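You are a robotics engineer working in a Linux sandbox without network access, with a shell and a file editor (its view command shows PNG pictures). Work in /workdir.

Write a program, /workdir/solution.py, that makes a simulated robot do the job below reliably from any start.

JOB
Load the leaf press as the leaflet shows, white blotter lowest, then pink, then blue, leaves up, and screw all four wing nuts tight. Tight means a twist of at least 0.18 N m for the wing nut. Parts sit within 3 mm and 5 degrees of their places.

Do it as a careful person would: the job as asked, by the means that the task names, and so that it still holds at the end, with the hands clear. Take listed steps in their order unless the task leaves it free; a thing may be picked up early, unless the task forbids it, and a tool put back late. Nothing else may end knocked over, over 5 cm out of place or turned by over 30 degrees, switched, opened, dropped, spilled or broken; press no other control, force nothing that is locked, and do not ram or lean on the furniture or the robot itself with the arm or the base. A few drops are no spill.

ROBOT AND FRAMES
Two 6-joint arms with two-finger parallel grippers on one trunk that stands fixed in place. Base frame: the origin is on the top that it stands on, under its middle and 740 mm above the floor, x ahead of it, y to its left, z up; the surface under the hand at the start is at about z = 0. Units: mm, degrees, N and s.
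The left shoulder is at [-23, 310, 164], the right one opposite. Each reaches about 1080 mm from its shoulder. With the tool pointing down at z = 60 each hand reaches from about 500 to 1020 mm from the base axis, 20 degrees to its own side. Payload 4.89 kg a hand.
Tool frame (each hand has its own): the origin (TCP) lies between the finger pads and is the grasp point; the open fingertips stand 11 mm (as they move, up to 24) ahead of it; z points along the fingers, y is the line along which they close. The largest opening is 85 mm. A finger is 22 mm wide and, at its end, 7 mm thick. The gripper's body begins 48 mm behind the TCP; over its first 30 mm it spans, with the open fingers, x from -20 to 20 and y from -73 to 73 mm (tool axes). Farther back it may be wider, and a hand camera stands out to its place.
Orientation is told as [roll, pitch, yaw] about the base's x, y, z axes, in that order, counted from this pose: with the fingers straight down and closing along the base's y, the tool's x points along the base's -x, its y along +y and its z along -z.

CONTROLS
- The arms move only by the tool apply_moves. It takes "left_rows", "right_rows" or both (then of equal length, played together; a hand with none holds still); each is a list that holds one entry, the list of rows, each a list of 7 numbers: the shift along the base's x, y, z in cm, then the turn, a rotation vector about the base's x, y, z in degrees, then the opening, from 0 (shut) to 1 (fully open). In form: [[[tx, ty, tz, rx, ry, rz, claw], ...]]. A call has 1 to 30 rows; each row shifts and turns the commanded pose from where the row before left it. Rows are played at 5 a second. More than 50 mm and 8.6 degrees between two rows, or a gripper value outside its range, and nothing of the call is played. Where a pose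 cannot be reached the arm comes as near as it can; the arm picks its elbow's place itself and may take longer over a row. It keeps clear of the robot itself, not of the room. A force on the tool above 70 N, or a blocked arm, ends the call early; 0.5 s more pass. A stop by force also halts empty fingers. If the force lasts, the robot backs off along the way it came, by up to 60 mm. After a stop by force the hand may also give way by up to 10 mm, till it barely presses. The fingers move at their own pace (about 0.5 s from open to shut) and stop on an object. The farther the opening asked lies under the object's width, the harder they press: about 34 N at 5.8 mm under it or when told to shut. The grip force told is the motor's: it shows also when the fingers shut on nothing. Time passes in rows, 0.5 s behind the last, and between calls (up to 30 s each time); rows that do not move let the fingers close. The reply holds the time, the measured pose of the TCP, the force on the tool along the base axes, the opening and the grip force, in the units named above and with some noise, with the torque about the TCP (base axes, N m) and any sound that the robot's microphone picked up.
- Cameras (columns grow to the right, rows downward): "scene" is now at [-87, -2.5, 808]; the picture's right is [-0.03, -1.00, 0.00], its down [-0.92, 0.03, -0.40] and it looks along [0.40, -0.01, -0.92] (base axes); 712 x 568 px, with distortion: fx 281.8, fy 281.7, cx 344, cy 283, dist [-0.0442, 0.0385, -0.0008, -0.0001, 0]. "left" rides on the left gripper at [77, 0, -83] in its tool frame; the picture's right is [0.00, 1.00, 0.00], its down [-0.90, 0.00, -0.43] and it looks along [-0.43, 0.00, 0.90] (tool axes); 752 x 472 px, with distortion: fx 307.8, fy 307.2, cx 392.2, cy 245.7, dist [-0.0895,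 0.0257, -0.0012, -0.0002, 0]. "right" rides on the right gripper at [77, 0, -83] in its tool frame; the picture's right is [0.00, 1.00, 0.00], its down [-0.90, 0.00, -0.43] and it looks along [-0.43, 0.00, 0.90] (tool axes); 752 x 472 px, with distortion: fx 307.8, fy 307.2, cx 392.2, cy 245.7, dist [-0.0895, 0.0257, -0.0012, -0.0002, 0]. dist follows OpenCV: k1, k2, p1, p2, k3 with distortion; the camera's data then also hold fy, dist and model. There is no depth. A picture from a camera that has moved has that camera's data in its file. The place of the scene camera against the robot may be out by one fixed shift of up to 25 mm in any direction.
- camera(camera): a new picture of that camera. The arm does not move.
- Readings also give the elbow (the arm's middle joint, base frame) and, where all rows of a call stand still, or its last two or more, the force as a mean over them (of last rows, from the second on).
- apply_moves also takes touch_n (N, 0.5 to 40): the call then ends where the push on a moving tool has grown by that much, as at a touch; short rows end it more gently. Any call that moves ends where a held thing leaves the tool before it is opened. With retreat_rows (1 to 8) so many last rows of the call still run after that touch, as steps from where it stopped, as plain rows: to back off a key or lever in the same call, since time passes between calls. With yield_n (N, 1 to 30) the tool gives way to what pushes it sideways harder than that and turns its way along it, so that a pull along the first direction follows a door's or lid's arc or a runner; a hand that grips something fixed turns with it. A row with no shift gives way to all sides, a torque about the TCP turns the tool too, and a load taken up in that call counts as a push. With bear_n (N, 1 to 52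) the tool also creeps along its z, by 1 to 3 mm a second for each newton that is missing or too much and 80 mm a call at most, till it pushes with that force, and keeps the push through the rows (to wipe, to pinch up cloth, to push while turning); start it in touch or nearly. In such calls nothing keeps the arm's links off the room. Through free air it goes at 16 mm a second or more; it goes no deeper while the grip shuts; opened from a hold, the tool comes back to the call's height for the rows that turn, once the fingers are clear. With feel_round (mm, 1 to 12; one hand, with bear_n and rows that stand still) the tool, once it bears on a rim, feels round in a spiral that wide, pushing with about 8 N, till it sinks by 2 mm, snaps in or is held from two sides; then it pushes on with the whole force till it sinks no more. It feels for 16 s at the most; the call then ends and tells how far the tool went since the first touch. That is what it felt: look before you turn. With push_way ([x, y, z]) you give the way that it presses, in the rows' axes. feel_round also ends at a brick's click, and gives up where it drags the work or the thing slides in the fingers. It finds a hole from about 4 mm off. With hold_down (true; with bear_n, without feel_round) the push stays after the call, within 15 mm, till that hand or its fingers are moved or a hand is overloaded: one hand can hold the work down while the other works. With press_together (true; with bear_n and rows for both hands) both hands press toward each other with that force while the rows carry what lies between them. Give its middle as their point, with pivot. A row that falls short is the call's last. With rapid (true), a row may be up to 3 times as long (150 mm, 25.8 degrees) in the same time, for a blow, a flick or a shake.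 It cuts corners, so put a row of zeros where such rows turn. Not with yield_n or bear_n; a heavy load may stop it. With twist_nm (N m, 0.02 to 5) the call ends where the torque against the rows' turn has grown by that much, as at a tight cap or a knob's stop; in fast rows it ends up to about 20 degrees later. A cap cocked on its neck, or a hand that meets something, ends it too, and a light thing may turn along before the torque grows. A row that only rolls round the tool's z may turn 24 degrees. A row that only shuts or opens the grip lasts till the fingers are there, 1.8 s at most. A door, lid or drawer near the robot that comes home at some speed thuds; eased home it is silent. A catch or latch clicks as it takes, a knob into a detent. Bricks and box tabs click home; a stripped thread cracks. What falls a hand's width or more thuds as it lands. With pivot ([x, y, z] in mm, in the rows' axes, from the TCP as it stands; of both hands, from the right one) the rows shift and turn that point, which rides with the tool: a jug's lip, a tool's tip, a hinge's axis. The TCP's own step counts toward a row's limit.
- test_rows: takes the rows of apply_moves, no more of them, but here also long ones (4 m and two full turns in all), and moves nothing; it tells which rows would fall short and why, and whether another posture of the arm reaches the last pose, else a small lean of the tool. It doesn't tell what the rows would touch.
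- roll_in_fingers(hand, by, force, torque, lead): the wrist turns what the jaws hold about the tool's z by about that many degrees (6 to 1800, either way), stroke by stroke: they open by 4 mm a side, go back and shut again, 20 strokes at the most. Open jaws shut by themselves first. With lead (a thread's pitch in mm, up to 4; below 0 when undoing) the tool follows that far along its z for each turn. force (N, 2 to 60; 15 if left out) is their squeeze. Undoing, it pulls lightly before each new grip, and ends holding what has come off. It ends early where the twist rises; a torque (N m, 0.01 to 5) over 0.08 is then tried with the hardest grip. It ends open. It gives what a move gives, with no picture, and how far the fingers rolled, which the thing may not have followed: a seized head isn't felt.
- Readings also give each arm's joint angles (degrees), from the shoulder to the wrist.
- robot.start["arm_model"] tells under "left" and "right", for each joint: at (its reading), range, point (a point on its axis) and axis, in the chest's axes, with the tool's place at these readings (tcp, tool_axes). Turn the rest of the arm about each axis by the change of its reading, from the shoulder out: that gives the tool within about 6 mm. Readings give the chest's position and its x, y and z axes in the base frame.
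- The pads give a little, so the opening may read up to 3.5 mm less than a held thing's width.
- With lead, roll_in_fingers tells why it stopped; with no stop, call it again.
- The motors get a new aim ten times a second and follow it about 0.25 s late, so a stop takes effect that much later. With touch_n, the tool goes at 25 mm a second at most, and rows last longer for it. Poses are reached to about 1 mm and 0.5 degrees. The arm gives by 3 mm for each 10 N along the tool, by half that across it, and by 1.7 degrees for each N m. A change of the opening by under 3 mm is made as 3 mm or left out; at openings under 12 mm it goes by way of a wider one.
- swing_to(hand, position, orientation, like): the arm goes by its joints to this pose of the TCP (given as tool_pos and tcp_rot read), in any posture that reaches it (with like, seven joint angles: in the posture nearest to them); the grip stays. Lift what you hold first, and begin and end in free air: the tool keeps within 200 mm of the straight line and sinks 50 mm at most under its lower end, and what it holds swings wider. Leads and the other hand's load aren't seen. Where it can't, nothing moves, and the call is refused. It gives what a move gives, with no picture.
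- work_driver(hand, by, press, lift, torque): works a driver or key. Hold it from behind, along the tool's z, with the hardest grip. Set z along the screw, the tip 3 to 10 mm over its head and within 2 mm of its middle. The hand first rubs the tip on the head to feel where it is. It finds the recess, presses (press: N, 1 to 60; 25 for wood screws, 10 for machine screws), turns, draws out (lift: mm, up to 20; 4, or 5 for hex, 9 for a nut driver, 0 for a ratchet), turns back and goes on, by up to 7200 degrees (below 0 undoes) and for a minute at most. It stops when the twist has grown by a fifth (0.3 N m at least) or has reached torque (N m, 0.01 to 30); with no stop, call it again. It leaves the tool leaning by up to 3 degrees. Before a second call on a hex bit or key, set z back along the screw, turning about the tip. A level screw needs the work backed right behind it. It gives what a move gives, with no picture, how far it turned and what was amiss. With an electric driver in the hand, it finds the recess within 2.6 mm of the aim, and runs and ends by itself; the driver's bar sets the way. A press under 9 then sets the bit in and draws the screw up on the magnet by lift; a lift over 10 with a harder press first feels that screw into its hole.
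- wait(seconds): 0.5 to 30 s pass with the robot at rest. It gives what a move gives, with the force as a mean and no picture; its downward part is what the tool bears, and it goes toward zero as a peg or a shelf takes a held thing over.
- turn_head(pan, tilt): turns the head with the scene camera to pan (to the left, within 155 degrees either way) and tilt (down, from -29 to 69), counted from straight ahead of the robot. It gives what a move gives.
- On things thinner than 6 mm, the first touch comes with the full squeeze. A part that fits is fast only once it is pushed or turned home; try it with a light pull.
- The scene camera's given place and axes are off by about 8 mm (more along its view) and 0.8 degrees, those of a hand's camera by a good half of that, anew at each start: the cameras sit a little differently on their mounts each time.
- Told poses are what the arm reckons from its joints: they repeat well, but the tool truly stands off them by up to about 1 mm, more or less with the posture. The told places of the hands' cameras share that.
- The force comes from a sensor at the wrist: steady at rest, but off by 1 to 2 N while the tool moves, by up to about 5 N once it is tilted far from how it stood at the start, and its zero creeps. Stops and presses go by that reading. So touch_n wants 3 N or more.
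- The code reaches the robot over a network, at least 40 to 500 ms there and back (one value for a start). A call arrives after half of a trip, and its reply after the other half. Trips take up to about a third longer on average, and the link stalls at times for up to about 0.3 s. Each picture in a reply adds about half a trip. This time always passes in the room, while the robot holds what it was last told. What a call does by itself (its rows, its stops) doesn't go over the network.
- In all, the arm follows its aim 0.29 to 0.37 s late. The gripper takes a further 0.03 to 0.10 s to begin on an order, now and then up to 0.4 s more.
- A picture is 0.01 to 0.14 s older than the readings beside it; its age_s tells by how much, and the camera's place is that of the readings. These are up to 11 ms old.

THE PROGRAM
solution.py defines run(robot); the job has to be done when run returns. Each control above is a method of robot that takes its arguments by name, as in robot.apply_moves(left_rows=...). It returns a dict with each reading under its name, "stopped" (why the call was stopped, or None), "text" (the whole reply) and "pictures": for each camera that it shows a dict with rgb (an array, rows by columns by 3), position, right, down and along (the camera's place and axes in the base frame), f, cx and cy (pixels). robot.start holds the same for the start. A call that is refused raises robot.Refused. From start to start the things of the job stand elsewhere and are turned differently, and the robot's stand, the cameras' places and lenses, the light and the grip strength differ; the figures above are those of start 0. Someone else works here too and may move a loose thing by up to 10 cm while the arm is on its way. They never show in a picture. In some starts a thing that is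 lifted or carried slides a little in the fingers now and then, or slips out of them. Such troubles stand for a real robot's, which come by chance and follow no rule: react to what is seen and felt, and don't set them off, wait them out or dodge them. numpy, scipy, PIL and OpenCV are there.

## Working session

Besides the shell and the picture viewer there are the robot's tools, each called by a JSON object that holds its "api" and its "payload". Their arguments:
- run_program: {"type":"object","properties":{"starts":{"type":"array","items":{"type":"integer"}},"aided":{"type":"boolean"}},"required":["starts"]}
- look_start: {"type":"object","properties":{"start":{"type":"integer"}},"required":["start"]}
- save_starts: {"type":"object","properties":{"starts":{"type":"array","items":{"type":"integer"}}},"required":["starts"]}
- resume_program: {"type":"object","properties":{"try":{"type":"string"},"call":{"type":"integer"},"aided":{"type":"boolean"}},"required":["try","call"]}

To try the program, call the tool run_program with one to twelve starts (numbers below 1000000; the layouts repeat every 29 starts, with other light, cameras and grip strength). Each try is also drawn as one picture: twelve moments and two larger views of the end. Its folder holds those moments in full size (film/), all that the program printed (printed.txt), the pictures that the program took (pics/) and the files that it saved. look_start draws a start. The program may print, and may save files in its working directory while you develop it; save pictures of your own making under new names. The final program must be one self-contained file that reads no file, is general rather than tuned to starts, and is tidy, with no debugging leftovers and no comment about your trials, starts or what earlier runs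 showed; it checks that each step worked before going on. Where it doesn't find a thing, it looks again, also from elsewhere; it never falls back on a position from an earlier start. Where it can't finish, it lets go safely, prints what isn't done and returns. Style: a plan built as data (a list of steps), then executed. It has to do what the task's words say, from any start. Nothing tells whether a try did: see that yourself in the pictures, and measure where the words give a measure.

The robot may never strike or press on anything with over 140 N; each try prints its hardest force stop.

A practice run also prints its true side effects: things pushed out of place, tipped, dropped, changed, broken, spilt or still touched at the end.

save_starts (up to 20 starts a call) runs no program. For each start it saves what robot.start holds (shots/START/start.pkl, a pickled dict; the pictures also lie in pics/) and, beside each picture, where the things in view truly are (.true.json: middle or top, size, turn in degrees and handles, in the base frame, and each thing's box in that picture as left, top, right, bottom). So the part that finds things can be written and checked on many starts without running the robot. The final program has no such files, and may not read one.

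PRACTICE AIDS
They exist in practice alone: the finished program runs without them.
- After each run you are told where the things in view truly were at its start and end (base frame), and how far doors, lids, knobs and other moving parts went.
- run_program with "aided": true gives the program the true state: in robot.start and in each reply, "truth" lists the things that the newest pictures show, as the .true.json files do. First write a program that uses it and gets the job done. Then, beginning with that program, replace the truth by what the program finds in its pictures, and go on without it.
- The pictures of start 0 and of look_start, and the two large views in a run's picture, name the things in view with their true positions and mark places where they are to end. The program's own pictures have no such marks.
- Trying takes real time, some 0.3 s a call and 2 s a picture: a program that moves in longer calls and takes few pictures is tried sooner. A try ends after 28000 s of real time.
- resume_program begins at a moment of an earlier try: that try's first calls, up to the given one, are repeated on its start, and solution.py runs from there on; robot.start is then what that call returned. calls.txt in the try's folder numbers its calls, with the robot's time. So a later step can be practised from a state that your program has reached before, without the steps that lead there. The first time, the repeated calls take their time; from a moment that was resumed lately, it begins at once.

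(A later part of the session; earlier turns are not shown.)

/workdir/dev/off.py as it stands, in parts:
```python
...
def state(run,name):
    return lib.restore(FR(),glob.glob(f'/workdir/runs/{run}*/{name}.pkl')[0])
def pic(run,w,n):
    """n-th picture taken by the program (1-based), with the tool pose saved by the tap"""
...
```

```bash
cd /workdir; cat dev/off.py; ls runs/071_start35 | head -50; ls runs/071_start35/pics | sed -n '190,260p'; cat src/70_skills.py
```

```text
"""offline helpers: load a run's state and pictures"""
import sys,glob; sys.path.insert(0,'/workdir/dev')
from viz import *
import lib
exec(open('/workdir/dev/trace.py').read(),lib.__dict__); lib.Tap.calls=0
class FR: start=None
def state(run,name):
    return lib.restore(FR(),glob.glob(f'/workdir/runs/{run}*/{name}.pkl')[0])
def pic(run,w,n):
    """n-th picture taken by the program (1-based), with the tool pose saved by the tap"""
    d=glob.glob(f'/workdir/runs/{run}*')[0]
    f=sorted((x for x in glob.glob(d+'/pics/*.png') if not x.split('/')[-1].startswith('000')),key=lambda x:int(x.split('/')[-1].split('_')[0]))[n-1]
    j=json.load(open(f[:-3]+'json')); j['rgb']=cv2.imread(f)[...,::-1]
    arm=copy.copy(w.rig.arms[f.endswith('right.png')])
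    T=np.eye(4); T[:3]=np.stack([j[k] for k in('right','down','along','position')],1)
    C=np.eye(4); s,c=np.sin(np.radians(25.6)),np.cos(np.radians(25.6)); C[:3]=np.array([[0,1,0],[-c,0,-s],[-s,0,c],[77,0,-83]]).T
    arm.pose=T@inverse(C)
    try:
        L=pickle.load(open(d+'/pics.pkl','rb'))[n-1]; arm.pose,arm.opening=L[:2]; j.update(L[2])
    except Exception: pass
    p=Picture(j,arm); p.file=f; return p
def moves(run):
    out=[]
    with open(glob.glob(f'/workdir/runs/{run}*/moves.pkl')[0],'rb') as h:
        while True:
            try: out.append(pickle.load(h))
            except EOFError: return out
def replay(m,w):
    n,k,poses,out=m; i=int('right_rows' in k); arm=w.rig.arms[i]; P=poses[i]; L=[]
    for r in k[arm.name+'_rows'][0]:
        Q=turn(np.array(r[3:6]))@P; Q[:3,3]=P[:3,3]+10*np.array(r[:3]); P=Q; L.append(P)
    return arm,L
calls.txt
end.pkl
film
film.png
log.txt
moves.pkl
pics
pics.pkl
printed.txt
s1.pkl
s10.pkl
s11.pkl
s12.pkl
s13.pkl
s14.pkl
s15.pkl
s16.pkl
s17.pkl
s18.pkl
s19.pkl
s2.pkl
s20.pkl
s21.pkl
s22.pkl
s23.pkl
s24.pkl
s25.pkl
s26.pkl
s27.pkl
s28.pkl
s29.pkl
s3.pkl
s30.pkl
s4.pkl
s5.pkl
s6.pkl
s7.pkl
s8.pkl
s9.pkl
solution.py
245_left.png
252_left.json
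252_left.png
256_left.json
256_left.png
262_left.json
262_left.png
265_left.json
265_left.png
268_left.json
268_left.png
272_left.json
272_left.png
277_left.json
277_left.png
283_left.json
283_left.png
286_left.json
286_left.png
293_left.json
293_left.png
296_left.json
296_left.png
302_left.json
302_left.png
306_left.json
306_left.png
311_left.json
311_left.png
317_left.json
317_left.png
320_left.json
320_left.png
324_left.json
324_left.png
328_left.json
328_left.png
331_left.json
331_left.png
336_left.json
336_left.png
339_left.json
339_left.png
347_left.json
347_left.png
350_left.json
350_left.png
354_left.json
354_left.png
357_left.json
357_left.png
362_left.json
362_left.png
369_left.json
369_left.png
372_left.json
372_left.png
379_left.json
379_left.png
382_left.json
382_left.png
385_left.json
385_left.png
388_left.json
388_left.png
394_left.json
394_left.png
400_left.json
400_left.png
403_left.json
403_left.png

# ------------------------------------------------------------------------------------ skills

ATTEMPTS = 24           # at one step of the plan
TOUCH, DRAG_PUSH, FIRM = 3.5, 6.0, 12.0     # N
GIVE = 0.35             # mm by which the arm gives way to each N that it bears down with
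SEARCH = [(0, 0), (0, 0), *circle(1.0, 0, 6)[[0, 3, 1, 4, 2, 5], :2], *circle(1.9, 0, 6)[[0, 3, 1, 4, 2, 5], 1::-1]]
NUT_SEAT = 58.0         # the height of the washers' tops
CHAMFER = 1.2           # how far a part sinks past a rim on which it then catches


@dataclass(frozen=True)
class Turning:
    """How a nut is turned.  The push keeps the light press from spinning on the table."""
    push: float             # N
    twist: float            # N m; the stroke ends at this
    pace: float             # degrees in a row
    angle: float            # of a stroke


RUNNING, TIGHTENING = Turning(10.0, 0.14, 15.0, 180.0), Turning(28.0, 0.42, 3.0, 84.0)


class Worker:
    """Carries out the steps of the plan."""

    def __init__(self, robot, wanted):
        self.rig, self.bench = Rig(robot), Bench()
        self.planner, self.scout = Planner(self.rig, self.bench), Scout(self.rig, self.bench)
        self.wanted = wanted        # how many parts there are of each kind
        self.overview = []          # pictures of the whole table
        self.shaken = False         # something has happened that may have shifted the press
        self.fumbles = 0            # tries at a grasp since the last one that worked

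    def lower(self, arm, height, step, touch, upward=Z):
        """Lower the tool to a height in short rows, unless it meets something; tells how much is left."""
        goal = shift(*upward * (height - arm.pose[2, 3])) @ arm.pose
        stopped = self.rig.play(arm, straight(arm.pose, goal, step), rest=1, touch_n=touch)
        if stopped: log('touch', (arm.pose[:3, 3] - goal[:3, 3]).round(2), arm.force)
        if not stopped and gap(arm.pose, goal)[0] > 2.5:
            why_short(self.rig, arm, goal)
            raise OutOfReach(f"the {arm.name} hand fell short")
        return arm.pose[2, 3] - height

    def rise(self, arm, height, step=5.0, upward=Z):
        self.rig.follow(arm, straight(arm.pose, shift(*upward * height) @ arm.pose, step), rest=0)

    def grip(self, arm, opening):
        return self.rig.play(arm, [], opening, rest=1)

    @contextmanager
    def trying(self, arm, pose):
        """If what is done meanwhile fails, the planner is to keep the hand from that pose."""
        try:
            yield
        except Trouble:
            if not arm.has_lost():
                self.planner.refused.append((arm, pose))
            raise

    # -- getting to know the table

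    def find_press(self):
        self.overview = self.scout.sweep(*next(self.scout.sweeps))
        self.scout.find_press(self.overview)

    def calibrate_cameras(self):
        """Find where each hand's camera truly sits, from views of the press base and from its height as felt."""
        scout = self.scout
        for arm in sorted(self.rig.arms, key=lambda arm: arm.parking is not None):
            if not arm.calibrated:
                sightings = scout.sight_press(arm)
                scout.calibrate(arm, sightings, BASE_TOP, 1.0)
                height = self.feel_press(arm)
                scout.calibrate(arm, sightings, *((BASE_TOP, 0.5) if height is None else (height, 0.02)))
                arm.calibrated = True
                log('eye', arm.name, *[v.round(2) for v in between(np.eye(4), arm.eye)], desc(BASE, self.bench.press.pose))

    def find_parts(self):
        for picture in self.overview:
            self.bench.chart(picture)
        self.scout.take_stock(self.overview, self.wanted)
        sideways = [part.middle()[1] for part in self.bench.loose]
        self.bench.limits = (-60, min(sideways) - 170), (LEAFLET_FOOT, max(sideways) + 170)
        log('found', {kind.name: self.bench.count(kind) - n for kind, n in self.wanted.items() if self.bench.count(kind) != n})

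    def feel_press(self, arm):
        """The height of the press base's top as the fingertips feel it, or None if the hand has no room there."""
        opening, boxes = 12.0, self.bench.boxes()
        places = (0, 0), (0, 34), (0, -34), (84, 26), (84, -26), (-84, 26), (-84, -26)
        poses = [self.bench.press.pose @ shift(x, y, BASE_TOP + 3 + tip_reach(opening)) @ pointing(yaw)
                 for x, y in places for yaw in (0, 180)]
        costs = [self.planner.room_cost(arm, [shift(z=2) @ pose], opening, boxes, SAFE_GUARD) for pose in poses]
        if min(costs) == np.inf:
            return None
        pose = poses[np.argmin(np.ceil(np.divide(costs, 10)))]
        with self.trying(arm, pose):
            self.rig.travel(arm, shift(z=12) @ pose, opening)
        if self.lower(arm, pose[2, 3], 5, 4) > 1.5 or self.lower(arm, pose[2, 3] - 8, 0.6, 4) < 1.5:
            raise Trouble("the press base is not at the height that the pictures show")
        height = arm.pose[2, 3] - tip_reach(arm.opening)
        log('felt', height, arm.force, arm.opening)
        self.rise(arm, 10)
        return height

    # -- taking a part

    def choose(self, step, parts):
        """The first of these parts that a hand can take, and its next move; or None."""
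        for _ in range(1 + bool(self.planner.refused)):
            for part in parts:
                while move := self.planner.next_move(part, step.seats()):
                    log('move', desc(part.kind, part.pose), move.hold.arm.name, move.hold.lean, move.hold.grounded, move.stops, part.kind.grips.index(move.hold.grip))
                    if self.gets_to(move.hold.arm, [part.pose @ move.hold.tool], move.hold.opening):
                        return part, move
                    log('vetoed')
            self.planner.refused.clear()
        return None

    def drag_free(self, step, parts):
        """Shove or drag one of the parts into the open with the shut fingers; tells whether that could be tried."""
        rig, planner = self.rig, self.planner
        for part, pressing in itertools.product(parts, (False, True)):
            if not part.strayed and part.stands() or not pressing and part.kind not in (NUT, STOP):
                continue
            while stroke := planner.freeing(part, step.seats(), planner.drags if pressing else planner.shoves):
                arm, pose, way = stroke
                log('DRAG' if pressing else 'SHOVE', desc(part.kind, part.pose), arm.name, way, 180 - tilt_of(pose))
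                if self.gets_to(arm, [pose, shift(*way) @ pose], 0):
                    self.bench.lose(part)
                    self.shaken, self.fumbles = True, 0
                    with self.trying(arm, pose):
                        rig.cross(arm, rig.raised(pose, 20), 0, 1)
                        self.lower(arm, pose[2, 3] - 8 * pressing, 2, TOUCH, rig.upward(pose))
                    rig.play(arm, [arm.pose] * 3 + straight(arm.pose, shift(*way) @ arm.pose, 5),
                             touch_n=3 * DRAG_PUSH, **({"bear_n": DRAG_PUSH} if pressing else {}))
                    self.rise(arm, 20, upward=rig.upward(arm.pose))
                    return True
        return False

    def next_to_take(self, step):
        """A part for the step and its next move, or None if one had to be dragged free.  Strays go first."""
        parts = self.bench.at_hand(step.kind)
        if self.fumbles > 2 and step.kind in (NUT, STOP) and self.drag_free(step, parts[:1]):
            return None
        for group in ([part for part in parts if part.strayed], [part for part in parts if not part.strayed]):
            choice = self.choose(step, group) if group else None
            if choice or self.drag_free(step, group):
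                return choice
        for part in parts:
            self.bench.lose(part)
        raise Trouble(f"no {step.kind.name} was found that a hand can take")

    def gets_to(self, arm, poses, opening):
        """Make room for a hand, and ask the robot whether it can get to each of these poses."""
        with suppress(OutOfReach), self.trying(arm, poses[0]):
            self.rig.make_room(arm, poses, opening)
            if abs(opening - arm.asked) > 2:    # the robot judges by the fingers as they stand
                self.rig.lift(arm)
                self.grip(arm, opening)
            for pose in poses:
                self.rig.way(arm, pose, opening)
            return True
        return False

    def measured(self, part, hold, pictures):
        """Measure the part in the pictures; gives the hold for where it really lies, if there is one."""
        result = self.scout.refit(part, pictures)
        log('seen', len(pictures), desc(part.kind, result.pose), 'q %.2f s %.2f c %.2f' % (result.quality, result.shown, result.colour))
        if result.trust(0.5) < 0.55 and min(result.quality, result.shown) < 0.85:   # glare may hide its colour
            self.bench.lose(part)
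            raise Trouble(f"the {part.kind.name} is not where it was")
        part.pose = result.pose
        return self.planner.shaped(part, hold, self.bench.boxes(part), lenience=1.0)

    def approach(self, part, move, seats):
        """Bring the open hand over a part, looking at it on the way and from there; gives the move as it then is."""
        hold, arm, scout = move.hold, move.hold.arm, self.scout
        opening, pose = hold.opening, part.pose @ hold.tool
        picture = (scout.aside(arm, pose, part, opening, ((60, 60), (0, 70)))
                   or next(scout.views(arm, part.middle(), 200), None))
        if picture is None:
            raise OutOfReach(f"the {arm.name} camera has no view of the {part.kind.name}")
        if better := self.measured(part, hold, [picture]):
            pose = part.pose @ better.tool
        tips = apply(pose, fingertips(opening))[:, 2].min()
        self.rig.travel(arm, self.rig.raised(pose, max(part.outline()[:, 2].max() + 12, 30) - tips), opening)
        hold = self.measured(part, hold, [picture, scout.snap(arm)])
        return hold and self.planner.next_move(part, seats, move.stops, [hold])

    def pinch(self, arm, opening):
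        """Close the fingers to an opening, and farther if they do not press firmly there."""
        for asked in np.maximum(opening - np.array([0, 3, 6, 9]), 0):
            slipped = self.grip(arm, asked)
            if arm.squeeze > FIRM and not slipped or asked == 0:
                break
            log('weak', arm.opening, arm.squeeze)

    def pick(self, part, hold):
        arm, width, pose = hold.arm, hold.width, part.pose @ hold.tool
        upward = self.rig.upward(pose)
        self.rig.settle(arm, self.rig.raised(pose, arm.pose[2, 3] - pose[2, 3]))
        if self.lower(arm, pose[2, 3] + 2 * hold.grounded, 4, 5, upward) > 2:
            raise Trouble(f"the fingers met something beside the {part.kind.name}")
        if hold.grounded:
            self.rig.play(arm, straight(arm.pose, shift(z=pose[2, 3] - 1.7 - arm.pose[2, 3]) @ arm.pose, 1), touch_n=20)
        self.shaken |= hold.grip.rough
        self.pinch(arm, width - part.kind.pinch)
        log('gripped', arm.opening, arm.squeeze, arm.force, (arm.pose[:3, 3] - pose[:3, 3]).round(2), hold.grounded)
        if arm.squeeze < FIRM / 2 or not 1.2 < arm.opening < (hold.opening - 4 if hold.grip.rough else width + 1.5):
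            self.grip(arm, hold.opening)
            self.bench.lose(part)
            raise Trouble(f"the fingers did not close on the {part.kind.name}")
        self.fumbles, grip = 0, hold.grip
        if part.kind is NUT and grip.axis[2]:       # one finger may have got between the wings
            grip = replace(grip, point=(0, 0, arm.opening / 2))
        arm.held = Part(part.kind, centred(inverse(arm.pose) @ part.pose, grip), min(arm.opening, width), arm.pose)
        self.bench.loose.remove(part)
        self.rise(arm, 16, 4, upward)

    # -- putting it down

    def let_go(self, arm):
        part, arm.held = arm.held, None
        self.grip(arm, part.width + RELEASE_OPENING)
        closing = arm.pose[:3, 1]
        away = unit(Z - closing[2] * closing) * (12 + 50 * abs(closing[2]))     # a finger may be under the part
        self.rig.follow(arm, straight(arm.pose, shift(*away) @ arm.pose, 4), rest=0)

    def release_pose(self, arm, target):
        """Where the hand can let go of what it holds, as that sits in it now, to leave it at a target."""
        part, boxes = arm.held, self.bench.boxes()
        pose = target @ inverse(part.pose)
        drop = self.planner.release(part.width, pose, boxes)
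        if drop > 10 or self.planner.room_cost(arm, [shift(z=drop + 2) @ pose], part.width + 2, boxes) == np.inf:
            raise OutOfReach(f"the {part.kind.name} cannot be put there as it sits in the hand")
        return shift(z=drop or -1.5) @ pose

    def set_down(self, arm, target):
        rig, part = self.rig, arm.held
        rig.travel(arm, shift(z=16) @ self.release_pose(arm, target))
        self.scout.measure_held(arm, self.scout.snap(arm))
        pose = self.release_pose(arm, target)
        rig.settle(arm, shift(z=16) @ pose)
        height = pose[2, 3]
        if self.lower(arm, height, 1.2, 4) > 4:
            self.lower(arm, height, 0.8, 6)
        self.bench.loose.append(Part(part.kind, part.kind.settled(target), strayed=True))
        self.let_go(arm)

    def line_up(self, arm, seat, offset):
        """Bring the held part over its seat, a little above its first rim; gives the tool's pose at the seat."""
        rig, bench, scout, part = self.rig, self.bench, self.scout, arm.held

        def goal():
            return shift(*offset) @ bench.press.pose @ seat @ inverse(part.pose)

        def look():
            side = 108 if part.kind.size[1] > 40 else 60
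            return scout.aside(arm, goal(), bench.press, arm.asked, ((0, side), (40, side), (-30, side)))
        picture = look()
        if picture is not None and not scout.measure_press([picture], part):
            scout.find_press_again()
            picture = look()
        if picture is None:
            raise OutOfReach(f"the {arm.name} camera has no view of the press")
        scout.measure_held(arm, picture)
        self.release_pose(arm, bench.press.pose @ seat)
        over = shift(z=part.kind.rims[0] + 9 - seat[2, 3])
        rig.travel(arm, over @ goal())
        second = scout.snap(arm)
        scout.measure_held(arm, second, refine=part.kind is NUT)
        scout.measure_press([picture, second], part)
        self.release_pose(arm, bench.press.pose @ seat)
        rig.settle(arm, over @ goal())
        if part.kind.size[0] < 20:
            rig.trim(arm, goal(), part.pose[:3, 3])
        log('lined', *between(over @ goal() @ part.pose, arm.pose @ part.pose))
        return goal()

    def sink(self, arm, seat, pose):
        """Lower the held part past its rims, slowly there, and to its seat; tells whether it got there."""
        part, level = arm.held, pose[2, 3] - seat[2, 3]
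        drop = self.planner.release(part.width, pose, self.bench.boxes())
        touches = [TOUCH] + [max(TOUCH, arm.squeeze / 5)] * 2 * part.kind.snug
        for rim in [rim for rim in part.kind.rims if rim > seat[2, 3] + drop + 3]:
            if (self.lower(arm, level + rim + 4, 3, TOUCH) > 1.6
                    or all(self.lower(arm, level + rim - 3.5, 0.6, touch) > 1.6 for touch in touches)):
                break
            if part.kind is not STOP and self.scout.measure_held(arm, self.scout.snap(arm), refine=False):
                return False
        else:
            self.lower(arm, pose[2, 3] + (drop or -3), 1.2, touches[-1])
        left = arm.pose[2, 3] - pose[2, 3] - drop
        log('sunk', '%.1f drop %.1f' % (left, drop))
        higher = level + part.kind.rims[0] - arm.pose[2, 3]
        if not part.kind.large and left > part.kind.slack and abs(higher) < 7:
            ray = part.pose[:3, 3] - CAMERA_PLACE if part.sighted else Z    # the touch tells where on this line it is
            part.pose = shift(*ray * (higher - np.clip(higher, -0.3, CHAMFER)) / (arm.pose[2, :3] @ ray)) @ part.pose
        return left <= part.kind.slack

    def insert(self, arm, seat):
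        kind = arm.held.kind
        for offset in SEARCH:
            pose = self.line_up(arm, seat, offset)
            if self.sink(arm, seat, pose):
                self.let_go(arm)
                self.rise(arm, 40, 20)
                return
            self.rise(arm, pose[2, 3] + kind.rims[0] + 6 - seat[2, 3] - arm.pose[2, 3])
        raise Trouble(f"the {kind.name} does not go in")

    def inspect(self, arm, kind, seat):
        """Look whether a part that was let go sits in its seat; if it does not seem to, look where else it is."""
        bench, part = self.bench, Part(kind, self.bench.press.pose @ seat)
        result = fit([self.scout.snap(arm)], kind.look(seat), part.pose, (2, 2, 3, 2, 2, 2))
        log('placed', desc(kind, inverse(bench.press.pose) @ result.pose), 'q %.2f s %.2f c %.2f' % (result.quality, result.shown, result.colour))
        if result.trust() < 0.55 or not sits(kind, result.pose, part.pose):
            if self.scout.search_round(kind, part.middle()):
                return
        bench.built.append(Part(kind, seat))

    def adopt(self, step):
        """Count a loose part that has come to lie in the step's seat as built in."""
        bench = self.bench
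        for part, seat in itertools.product(bench.of_kind(step.kind), step.seats()):
            if sits(step.kind, part.pose, bench.press.pose @ seat):
                bench.loose.remove(part)
                bench.built.append(Part(step.kind, seat))
                log('adopted')
                return

    def place(self, step):
        """Bring a part of the step's kind into its seat, by way of the table where one grasp cannot do it."""
        bench, kind = self.bench, step.kind
        for _ in range(8):
            if not step.is_built(bench) and (kind in bench.missed or not bench.of_kind(kind)):
                self.scout.search(kind, bench.missed.pop(kind, None))
            if self.shaken:
                self.shaken = False
                self.scout.find_press_again()
            if not step.is_built(bench):
                self.adopt(step)
            if step.is_built(bench):
                return
            if not (choice := self.next_to_take(step)):
                continue
            part, move = choice
            arm = move.hold.arm
            self.fumbles += 1
            with self.trying(arm, part.pose @ move.hold.tool):
                move = self.approach(part, move, step.seats())
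                if not move:
                    log('reconsider')
                    continue
                self.pick(part, move.hold)
            with self.trying(arm, (np.eye(4) if move.stops else bench.press.pose) @ move.target @ move.hold.carrying):
                (self.set_down if move.stops else self.insert)(arm, move.target)
            if not move.stops:
                self.inspect(arm, kind, move.target)
        raise Trouble(f"the {kind.name} does not stay in its seat")

    # -- the nuts

    def look_at_nut(self, arm, nut):
        """Measure the press and a nut on it; a nut that is gone from its stud is struck off."""
        bench, scout = self.bench, self.scout
        picture = scout.snap(arm)
        if not scout.measure_press([picture]):
            scout.find_press_again()
        elif scout.measure_nut(nut, picture, 0.5):
            return
        views = scout.views(arm, apply(bench.press.pose, nut.middle()), 170, 3)
        if not any(scout.measure_nut(nut, view, 0.1) for view in views):
            bench.built.remove(nut)
            bench.lose(nut.moved(bench.press.pose))
            raise Trouble("the wing nut is not on its stud")

    def go_to_nut(self, nut, angle, higher=0.0):
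        """Bring an open hand round the wings of a nut; gives the hand, its pose and the angle that it can turn."""
        arm, pose, angle = self.planner.stroke(nut, angle)
        if max(np.divide(gap(arm.pose, pose), (22, 20))) > 1 or abs(arm.asked - CLEAR_OF_WINGS) > 1:
            with self.trying(arm, pose):
                self.rig.travel(arm, shift(z=higher) @ pose, CLEAR_OF_WINGS)
        return arm, pose, angle

    def stroke(self, nut, turning, look):
        """Pinch a nut's wings and turn it, bearing down; tells how far it went before it resisted, or None."""
        rig = self.rig
        if look:
            self.look_at_nut(self.go_to_nut(nut, turning.angle, 16)[0], nut)
        arm, pose, angle = self.go_to_nut(nut, turning.angle)
        rig.settle(arm, pose)
        self.grip(arm, 0)
        if abs(arm.opening - WING_THICKNESS) > 1.8:
            self.grip(arm, CLEAR_OF_WINGS)
            raise Trouble("the fingers did not find the wings of the nut")
        for push in np.arange(turning.push, 0, -10)[::-1]:      # in stages, as it would overshoot
            rig.play(arm, [], rest=2, bear_n=float(push))
        before = arm.joints[5]
        stopped = rig.play(arm, rolled(arm.pose, angle, turning.pace), rest=1,
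                           bear_n=turning.push, twist_nm=turning.twist)
        turned = abs(arm.joints[5] - before)
        log('stroke', '%.0f/%.0f' % (turned, angle), 'tip %.1f' % (arm.pose[2, 3] - tip_reach(arm.opening) - self.bench.press.pose[2, 3]), arm.opening, arm.force, Tap.last[arm.name + '_wrist_torque'][2], bool(stopped), Tap.last.get('sound') or '')
        nut.pose = shift(z=-PITCH * turned / 360) @ nut.pose @ turn(-Z * turned)
        if arm.force[2] > 2:
            rig.play(arm, [shift(z=GIVE * arm.force[2]) @ arm.pose])
        self.grip(arm, CLEAR_OF_WINGS)
        if stopped and "torque" in stopped:
            return turned
        if turned > 170:
            rig.follow(arm, rolled(arm.pose, -turned))
        return None

    def run_down(self, step):
        """Put a nut on its stud and turn it until it meets the washer."""
        self.place(step)
        nut = self.bench.built_at(NUT, step.place)
        resisted = None
        for count in range(30):
            resisted = self.stroke(nut, RUNNING, look=count % 4 == 0 or resisted is not None)
            if resisted is not None and nut.pose[2, 3] < NUT_SEAT + 1.5:
                return
        raise Trouble("the wing nut does not run down")

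    def tighten(self, step):
        """Turn a nut that has been run down until a fresh stroke hardly moves it."""
        nut = self.bench.built_at(NUT, step.place)
        if nut is None:
            self.run_down(step)
            nut = self.bench.built_at(NUT, step.place)
        for _ in range(8):
            resisted = self.stroke(nut, TIGHTENING, look=True)
            if resisted is not None and resisted < 30:
                return
        raise Trouble("the wing nut does not come tight")

    # -- when something has gone wrong

    def put_aside(self, arm):
        """Set what the hand holds down again, on the bare table or where it came from, leaning as it was taken."""
        bench, part = self.bench, arm.held.moved(arm.held.origin)
        points, middle = part.outline(), part.middle()
        back = shift(z=(bench.floor(points, bench.boxes()) - points[:, 2]).max()) @ part.pose
        level = inverse(flat(*middle[:2], points[:, 2].min(), yaw_of(part.pose))) @ part.pose
        targets = [pose @ level for spot in bench.clear_spots(part.kind, middle)
                   for pose in sorted(spot, key=lambda pose: gap(pose @ level, part.pose)[1])]
        for target in [back, *targets] if part.kind.large else [*targets, back]:
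            with suppress(OutOfReach):
                return self.set_down(arm, target)
        with suppress(OutOfReach):
            self.rig.travel(arm, shift(z=20) @ arm.held.origin)
        with suppress(OutOfReach):
            self.lower(arm, arm.pose[2, 3] - arm.held.moved(arm.pose).outline()[:, 2].min(), 1.2, TOUCH)
        bench.lose(arm.held.moved(arm.pose))
        self.let_go(arm)

    def recover(self):
        """Get the hands empty and clear of the table."""
        self.shaken = bool(self.bench.built)
        for arm in self.rig.arms:
            if arm.has_lost():
                self.bench.lose(arm.held.moved(arm.pose))
                arm.held = None
            self.rig.disengage(arm)
        for arm in self.rig.arms:
            if arm.held:
                self.put_aside(arm)

    def withdraw(self):
        for arm in self.rig.arms:
            self.rig.park(arm, arm.parking or PARK_PANS[0])

    def persist(self, action):
        """Do something, and after a mishap try it again; tells whether it was done."""
        for attempt in range(ATTEMPTS):
            try:
                if attempt:
                    self.recover()
                action(self)
                return True
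            except (Trouble, self.rig.robot.Refused) as trouble:
                print(f"Trying again: {trouble}")
                log('TROUBLE', trouble)
        return False


def sits(kind, pose, seat):
    """Whether a part that is seen in a pose is in its seat."""
    off = inverse(seat) @ pose
    return (np.hypot(*(off @ kind.middle)[:2, 3]) < 3 and abs(off[2, 3]) < 4 and tilt_of(off) < (4 if kind.large else 9)
            and (kind.round or abs(yaw_of(off)) < (16 if kind is NUT else 4)))
```

```bash
cd /workdir; cat > /tmp/v.py <<'E'
from off import *
w=state('071_start35','s13')
ims=[]
for n in (98,99,100,101,121,124):
    p=pic('071_start35',w,n)
    im=cv2.imread(p.file); cv2.putText(im,str(n),(10,30),0,1,(0,0,255),2); ims.append(im)
cv2.imwrite('/workdir/view/b35.png',np.vstack([np.hstack(ims[i:i+2]) for i in (0,2,4)]))
E
dev/py /tmp/v.py; cat src/30_parts.py
```

```text
# --------------------------------------------------------------------------------- the parts
# A part's frame lies in the middle of its underside, z up; it is gripped along its y.

BASE_TOP, STOP_TOP, STUD_TOP = 14.0, 47.0, 68.0
STUDS = [(50.0, 33.0), (-50.0, -33.0), (50.0, -33.0), (-50.0, 33.0)]
STOP_HOLES = [(86.0, 0.0), (-86.0, 0.0)]
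BOARD_TOP, RISER_TOP, HOLDER_TOP = 6.0, 14.0, 20.0
BOSS_TOP, WING_THICKNESS, PITCH = 9.4, 2.7, 1.0     # of a wing nut


@dataclass(frozen=True)
class Colour:
    """A stretch of hues (log red/green, log blue/green) and of log brightness, against the table's."""
    first: tuple
    last: tuple
    spread: float
    light: tuple
    shaded: "Colour" = None

    def likeness(self, tint):
        first, along = np.array(self.first), np.subtract(self.last, self.first)
        offset = tint[..., :2] - first
        offset -= np.clip(offset @ along / (along @ along), 0, 1)[..., None] * along
        offset[..., 1] /= np.hypot(1, 0.03 * np.exp(-tint[..., 1] - tint[..., 2]) / self.spread)   # dim blue is unsure
        off_light = tint[..., 2] - np.clip(tint[..., 2], *self.light)
        likeness = 1 / (1 + ((offset ** 2).sum(-1) / self.spread ** 2 + (off_light / 0.2) ** 2) ** 2)
        return likeness if self.shaded is None else np.maximum(likeness, self.shaded.likeness(tint))


PINE = Colour((0.12, -0.14), (0.21, -0.33), 0.055, (-0.45, 1.2))
KRAFT = Colour((0.24, -0.26), (0.30, -0.38), 0.06, (-0.6, 0.7))
WALNUT = Colour((0.17, -0.05), (0.42, -0.36), 0.075, (-2.0, -0.2),
                shaded=Colour((0.25, -0.3), (0.35, -0.45), 0.08, (-2.0, -1.0)))
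BRASS = Colour((0.15, -0.52), (0.32, -1.5), 0.2, (-1.8, 1.2))
WHITE = Colour((0.0, 0.0), (0.05, -0.03), 0.07, (0.1, 1.3))
PINK = Colour((0.24, 0.08), (0.36, 0.02), 0.09, (-0.4, 1.0))
BLUE = Colour((-0.18, 0.16), (-0.26, 0.24), 0.08, (0.0, 1.0))
GREEN = Colour((-0.28, -0.22), (-0.48, -0.38), 0.10, (-1.2, 0.4))
STEEL = Colour((-0.04, -0.02), (0.10, 0.10), 0.10, (-0.5, 1.3),
               shaded=Colour((-0.05, -0.15), (0.10, 0.10), 0.10, (-1.6, -0.5)))
FELT = Colour((-0.14, 0.13), (-0.20, 0.26), 0.08, (-1.5, -0.1))
TABLE = Colour((-0.04, -0.04), (0.02, 0.03), 0.07, (-0.8, 0.3))


def circle(radius, z, count=24, middle=(0, 0)):
    angles = np.arange(count) * 2 * np.pi / count
    return np.stack([middle[0] + radius * np.cos(angles), middle[1] + radius * np.sin(angles),
                     np.full(count, float(z))], 1)


def corners(size):
    return np.array(list(itertools.product((-0.5, 0.5), (-0.5, 0.5), (0, 1)))) * size


def rim(length, width, z, spacing):
    """Edge samples (point, outward direction, whether the part's colour lies inside) of a rectangle."""
    samples = []
    for out, side, across, along in ((X, Y, length, width), (Y, X, width, length)):
        count = int(np.clip(along / spacing, 10, 36))
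        for sign, place in itertools.product((-1, 1), np.linspace(2 - along / 2, along / 2 - 2, count)):
            samples.append([*(sign * across / 2 * out + place * side + z * Z), *(sign * out), 1])
    return samples


def ring(radius, z, middle=(0, 0), hole=False, count=14, coloured=1):
    """Edge samples of a disc or of a hole."""
    return [[*point, *((-1 if hole else 1) * out), coloured]
            for point, out in zip(circle(radius, z, count, middle), circle(1, 0, count))]


@dataclass(frozen=True)
class Grip:
    """A way to pinch a part: at a point of it, along one of its axes."""
    point: tuple
    width: float
    dip: float              # how far under the point the fingertips should reach
    least: float            # and how far they must
    axis: tuple = (0, 1, 0)
    cost: float = 0.0
    level: bool = False     # the fingers close on a level line, however the part is turned
    slants: tuple = (0, 0.4)    # between which the sine of the axis's slope must lie
    spare: float = 11.0     # how much wider the fingers are as they come
    corners: bool = False   # down on the floor, only the corners of leaning pads get a hold
    rough: bool = False     # it only serves to bring a stray part to a clear spot


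@dataclass(eq=False)
class Kind:
    """A sort of part: its size, its looks, the ways in which it can lie and be gripped."""
    name: str
    size: tuple
    colour: Colour
    grips: list = field(default_factory=list)
    edges: list = field(default_factory=list)       # samples on its top; without them its outline is used
    marks: list = field(default_factory=list)       # samples on its top that add to its outline
    pieces: list = None                             # convex pieces, as corner points
    rests: list = None                              # attitude on a level support, and period of its yaw
    support: float = RISER_TOP                      # the height on which it is laid out
    wobble: float = 1.0                             # how far off its attitude it tends to lie
    drop: float = 3.0                               # how far over its seat it may be let go
    pinch: float = 5.0                              # how far under its width the fingers are told to go
    rims: tuple = (STUD_TOP,)                       # the heights on which it may catch on its way to its seat
    slack: float = 3.0                              # how far over its seat it may seem to be when it is there
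    rocks: float = 0.0                              # the tilt from which it rocks upright by itself
    open_below: bool = False                        # its outline has no lower end
    sunk: float = 0.0                               # how much of it may be hidden while it stands
    wall: float = 0.0                               # how deep a wall under its top's edges looks like the top
    snug: bool = False                              # it fits its seat so closely that it may need a nudge
    play: tuple = (0.4, 1.5, 1.0)                   # by how much it tends to turn as the fingers close
    least_fit: float = 0.45                         # how well it must fit a picture in the hand for that to count

    def __post_init__(self):
        self.edges, self.marks = (np.array(samples, float).reshape(-1, 7) for samples in (self.edges, self.marks))
        self.pieces = self.pieces or [corners(self.size)]
        self.rests = self.rests or [(np.eye(4), 180)]
        self.middle = shift(z=self.size[2] / 2)
        self.round = self.rests[0][1] == 0
        self.large = self.size[0] > 50

    def points(self):
        return np.concatenate(self.pieces)

    def bearings(self):
        """Closely spaced points on which it may rest."""
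        if not self.large:
            return self.points()
        x, y = (np.linspace(-side / 2, side / 2, int(side / 5) + 2) for side in self.size[:2])
        return np.array(list(itertools.product(x, y, [0])))

    def lodgings(self, levels):
        """How it may be found (rest, height): as it is laid out, or in any rest on one of the levels."""
        rests = range(len(self.rests))
        laid_out = {(rest, self.support) for rest in rests[:1 if self.sunk else None]}
        return sorted(laid_out | set(itertools.product(rests, levels)))

    def stagings(self, pose):
        """The attitudes in which it can be set down, from this pose.  Let go half raised, it rocks into its rest."""
        attitudes = [attitude for attitude, _ in self.rests[1 if self.sunk else 0:2]]
        if self.large:
            roll = np.degrees(np.arctan2(pose[2, 1], pose[2, 2]))
            spin = X * (roll if abs(roll) < 36 else 52 * np.sign(roll))
        else:
            spin = -Y * np.sign(pose[2, 0]) * np.clip(tilt_of(pose) - 76, 0, self.rocks)
        edge = np.sign(np.cross(spin, Z)) * self.size / 2
        return [attitudes[0] @ shift(*edge) @ turn(spin) @ shift(*-edge), *attitudes[1:]]

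    def settled(self, pose):
        """How it comes to lie when it is let go in this pose."""
        if tilt_of(pose) > 60:
            return pose
        lowest = min(self.points(), key=lambda point: apply(pose, point)[2])
        return flat(*apply(pose, lowest), yaw_of(pose)) @ shift(*-lowest[:2])

    def variants(self, pose):
        """Poses that are easily taken for this one: a nut on its side may have rolled on one wing or tipped on both."""
        if not self.rocks or tilt_of(pose) < 45:
            return [pose]
        heading = flat(*(pose @ self.middle)[:3, 3], np.degrees(np.arctan2(pose[1, 2], pose[0, 2])))
        return [pose] + [heading @ turn(Y * tip) @ turn(Z * roll) @ inverse(self.middle)
                         for tip, roll in ((90, 0), (90, 18), (90, -18), (119, 0))]

    def look(self, pose):
        """The kind as it shows in this pose, unless it is held."""
        if self.large and tilt_of(pose) > 10:
            return replace(self, edges=[])
        if not self.sunk or tilt_of(pose) > 45:
            return self
        above = [np.maximum(piece, (-np.inf, -np.inf, self.sunk)) for piece in self.pieces]
        return replace(self, pieces=above, open_below=True)


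def face_grips(places, edge, thickness, dip):
    """Grips on the faces of a flat part that stands on one of its long sides."""
    return [Grip((x, y, thickness / 2), thickness, dip, 1.0, (0, 0, 1), 60 + abs(x), True, (0, 0.84), 24.0, rough=True)
            for x in places for y in (edge, -edge)]


def sheet(name, thickness, colour):
    dip, places = max(thickness / 2 + 1.5, 8 - thickness / 2), (0, 28, -28, 58, -58)
    grips = [Grip((x, 0, thickness / 2), 58.0, dip, 0.3, cost=2 * abs(x)) for x in places]
    grips += [replace(grip, cost=grip.cost / 2, level=True, slants=(0.04, 0.62), rough=True) for grip in grips]
    return Kind(name, (161.0, 58.0, thickness), colour, grips + face_grips(places, 22, thickness, 6),
                rim(161.0, 58.0, thickness, 4), pinch=3.0, drop=8.0, rims=(STUD_TOP, STOP_TOP))


def on_side(angle, middle, height):
    """The attitude of a part that has fallen over towards x, with its middle at a height."""
    return shift(z=height) @ turn(angle * Y) @ shift(z=-middle)


def drum(*rings):
    return np.concatenate([circle(radius, z) for radius, z in rings])


def wing(sign):
    outline = [(5.0, 2.3), (11.1, 4.1), (16.0, 10.2), (16.0, 16.2), (12.9, 18.3), (8.6, 16.4), (5.0, 9.7)]
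    return np.array([(x, sign * y, z) for y, z in outline for x in (-WING_THICKNESS / 2, WING_THICKNESS / 2)])


BASE = Kind("press base", (204.0, 104.0, BASE_TOP), PINE, support=0.0, wobble=0.3, edges=(
    rim(204.0, 103.4, BASE_TOP, 5)
    + [s for hole in STOP_HOLES for s in ring(4.47, BASE_TOP, hole, hole=True)]
    + [s for stud in STUDS for s in ring(1.95, STUD_TOP + 0.3, stud, count=10, coloured=0)]))
WHITE_BLOTTER = sheet("white blotter", 3.0, WHITE)
PINK_BLOTTER = sheet("pink blotter", 3.0, PINK)
BLUE_BLOTTER = sheet("blue blotter", 3.0, BLUE)
CARD = sheet("drying card", 4.0, KRAFT)
PLATE = sheet("pressing plate", 9.0, GREEN)
BATTEN = Kind("clamp batten", (92.0, 22.0, 12.0), WALNUT,
              [Grip((x, 0, 6.0), 22.0, 4.5, -1.5, cost=2 * abs(x)) for x in (0, 26, -26)]
              + face_grips((0, 26, -26), 6, 12.0, 4),
              rim(91.6, 21.6, 12.0, 3) + [s for x in (-33, 33) for s in ring(3.9, 12.0, (x, 0), hole=True)],
              support=BOARD_TOP / 2, wobble=6.0)
WASHER = Kind("washer", (18.0, 18.0, 2.0), STEEL, [Grip((0, 0, 1.0), 18.0, 5.0, -1.0, level=True, corners=True)],
              ring(9.05, 2.0, count=40) + ring(3.25, 2.0, hole=True, count=18),
              pieces=[drum((9, 0), (9, 2))], rests=[(np.eye(4), 0)], drop=6.0, snug=True, play=(5.0, 0.2, 1.0))
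STOP = Kind("end stop", (8.0, 8.0, 44.0), WALNUT,
            [Grip((0, 0, z), 8.0, 8.0, 1.5, cost=35 - z, level=True, rough=z < 35) for z in (35, 22, 9)],
            support=7.0, wobble=2.0, drop=0.0, sunk=14.0, rims=(BASE_TOP,), slack=5.0, snug=True, least_fit=0.88,
            pieces=[drum((3, 0), (4, 1), (4, 43), (3, 44))], rests=[(np.eye(4), 0), (on_side(90, 22, 4), 180)])
NUT = Kind("wing nut", (13.0, 32.0, 18.2), BRASS,
           [Grip((0, 0, 13.2), 32.0, 6.0, 0.0, level=True),
            Grip((0, 0, 8.7), 17.4, 5.0, -0.2, axis=(0, 0, 1), cost=25)],
           support=BOARD_TOP / 2, wobble=8.0, slack=2.5, rocks=28.0, play=(0.4, 1.5, 6.0),
           marks=ring(2.9, BOSS_TOP, hole=True, count=24),
           pieces=[drum((6.7, 0), (5.35, BOSS_TOP)), wing(1), wing(-1)],
           rests=[(np.eye(4), 180), (on_side(90, 9.1, 6.5), 360), (on_side(119, 9.1, 5.9), 360)])
```

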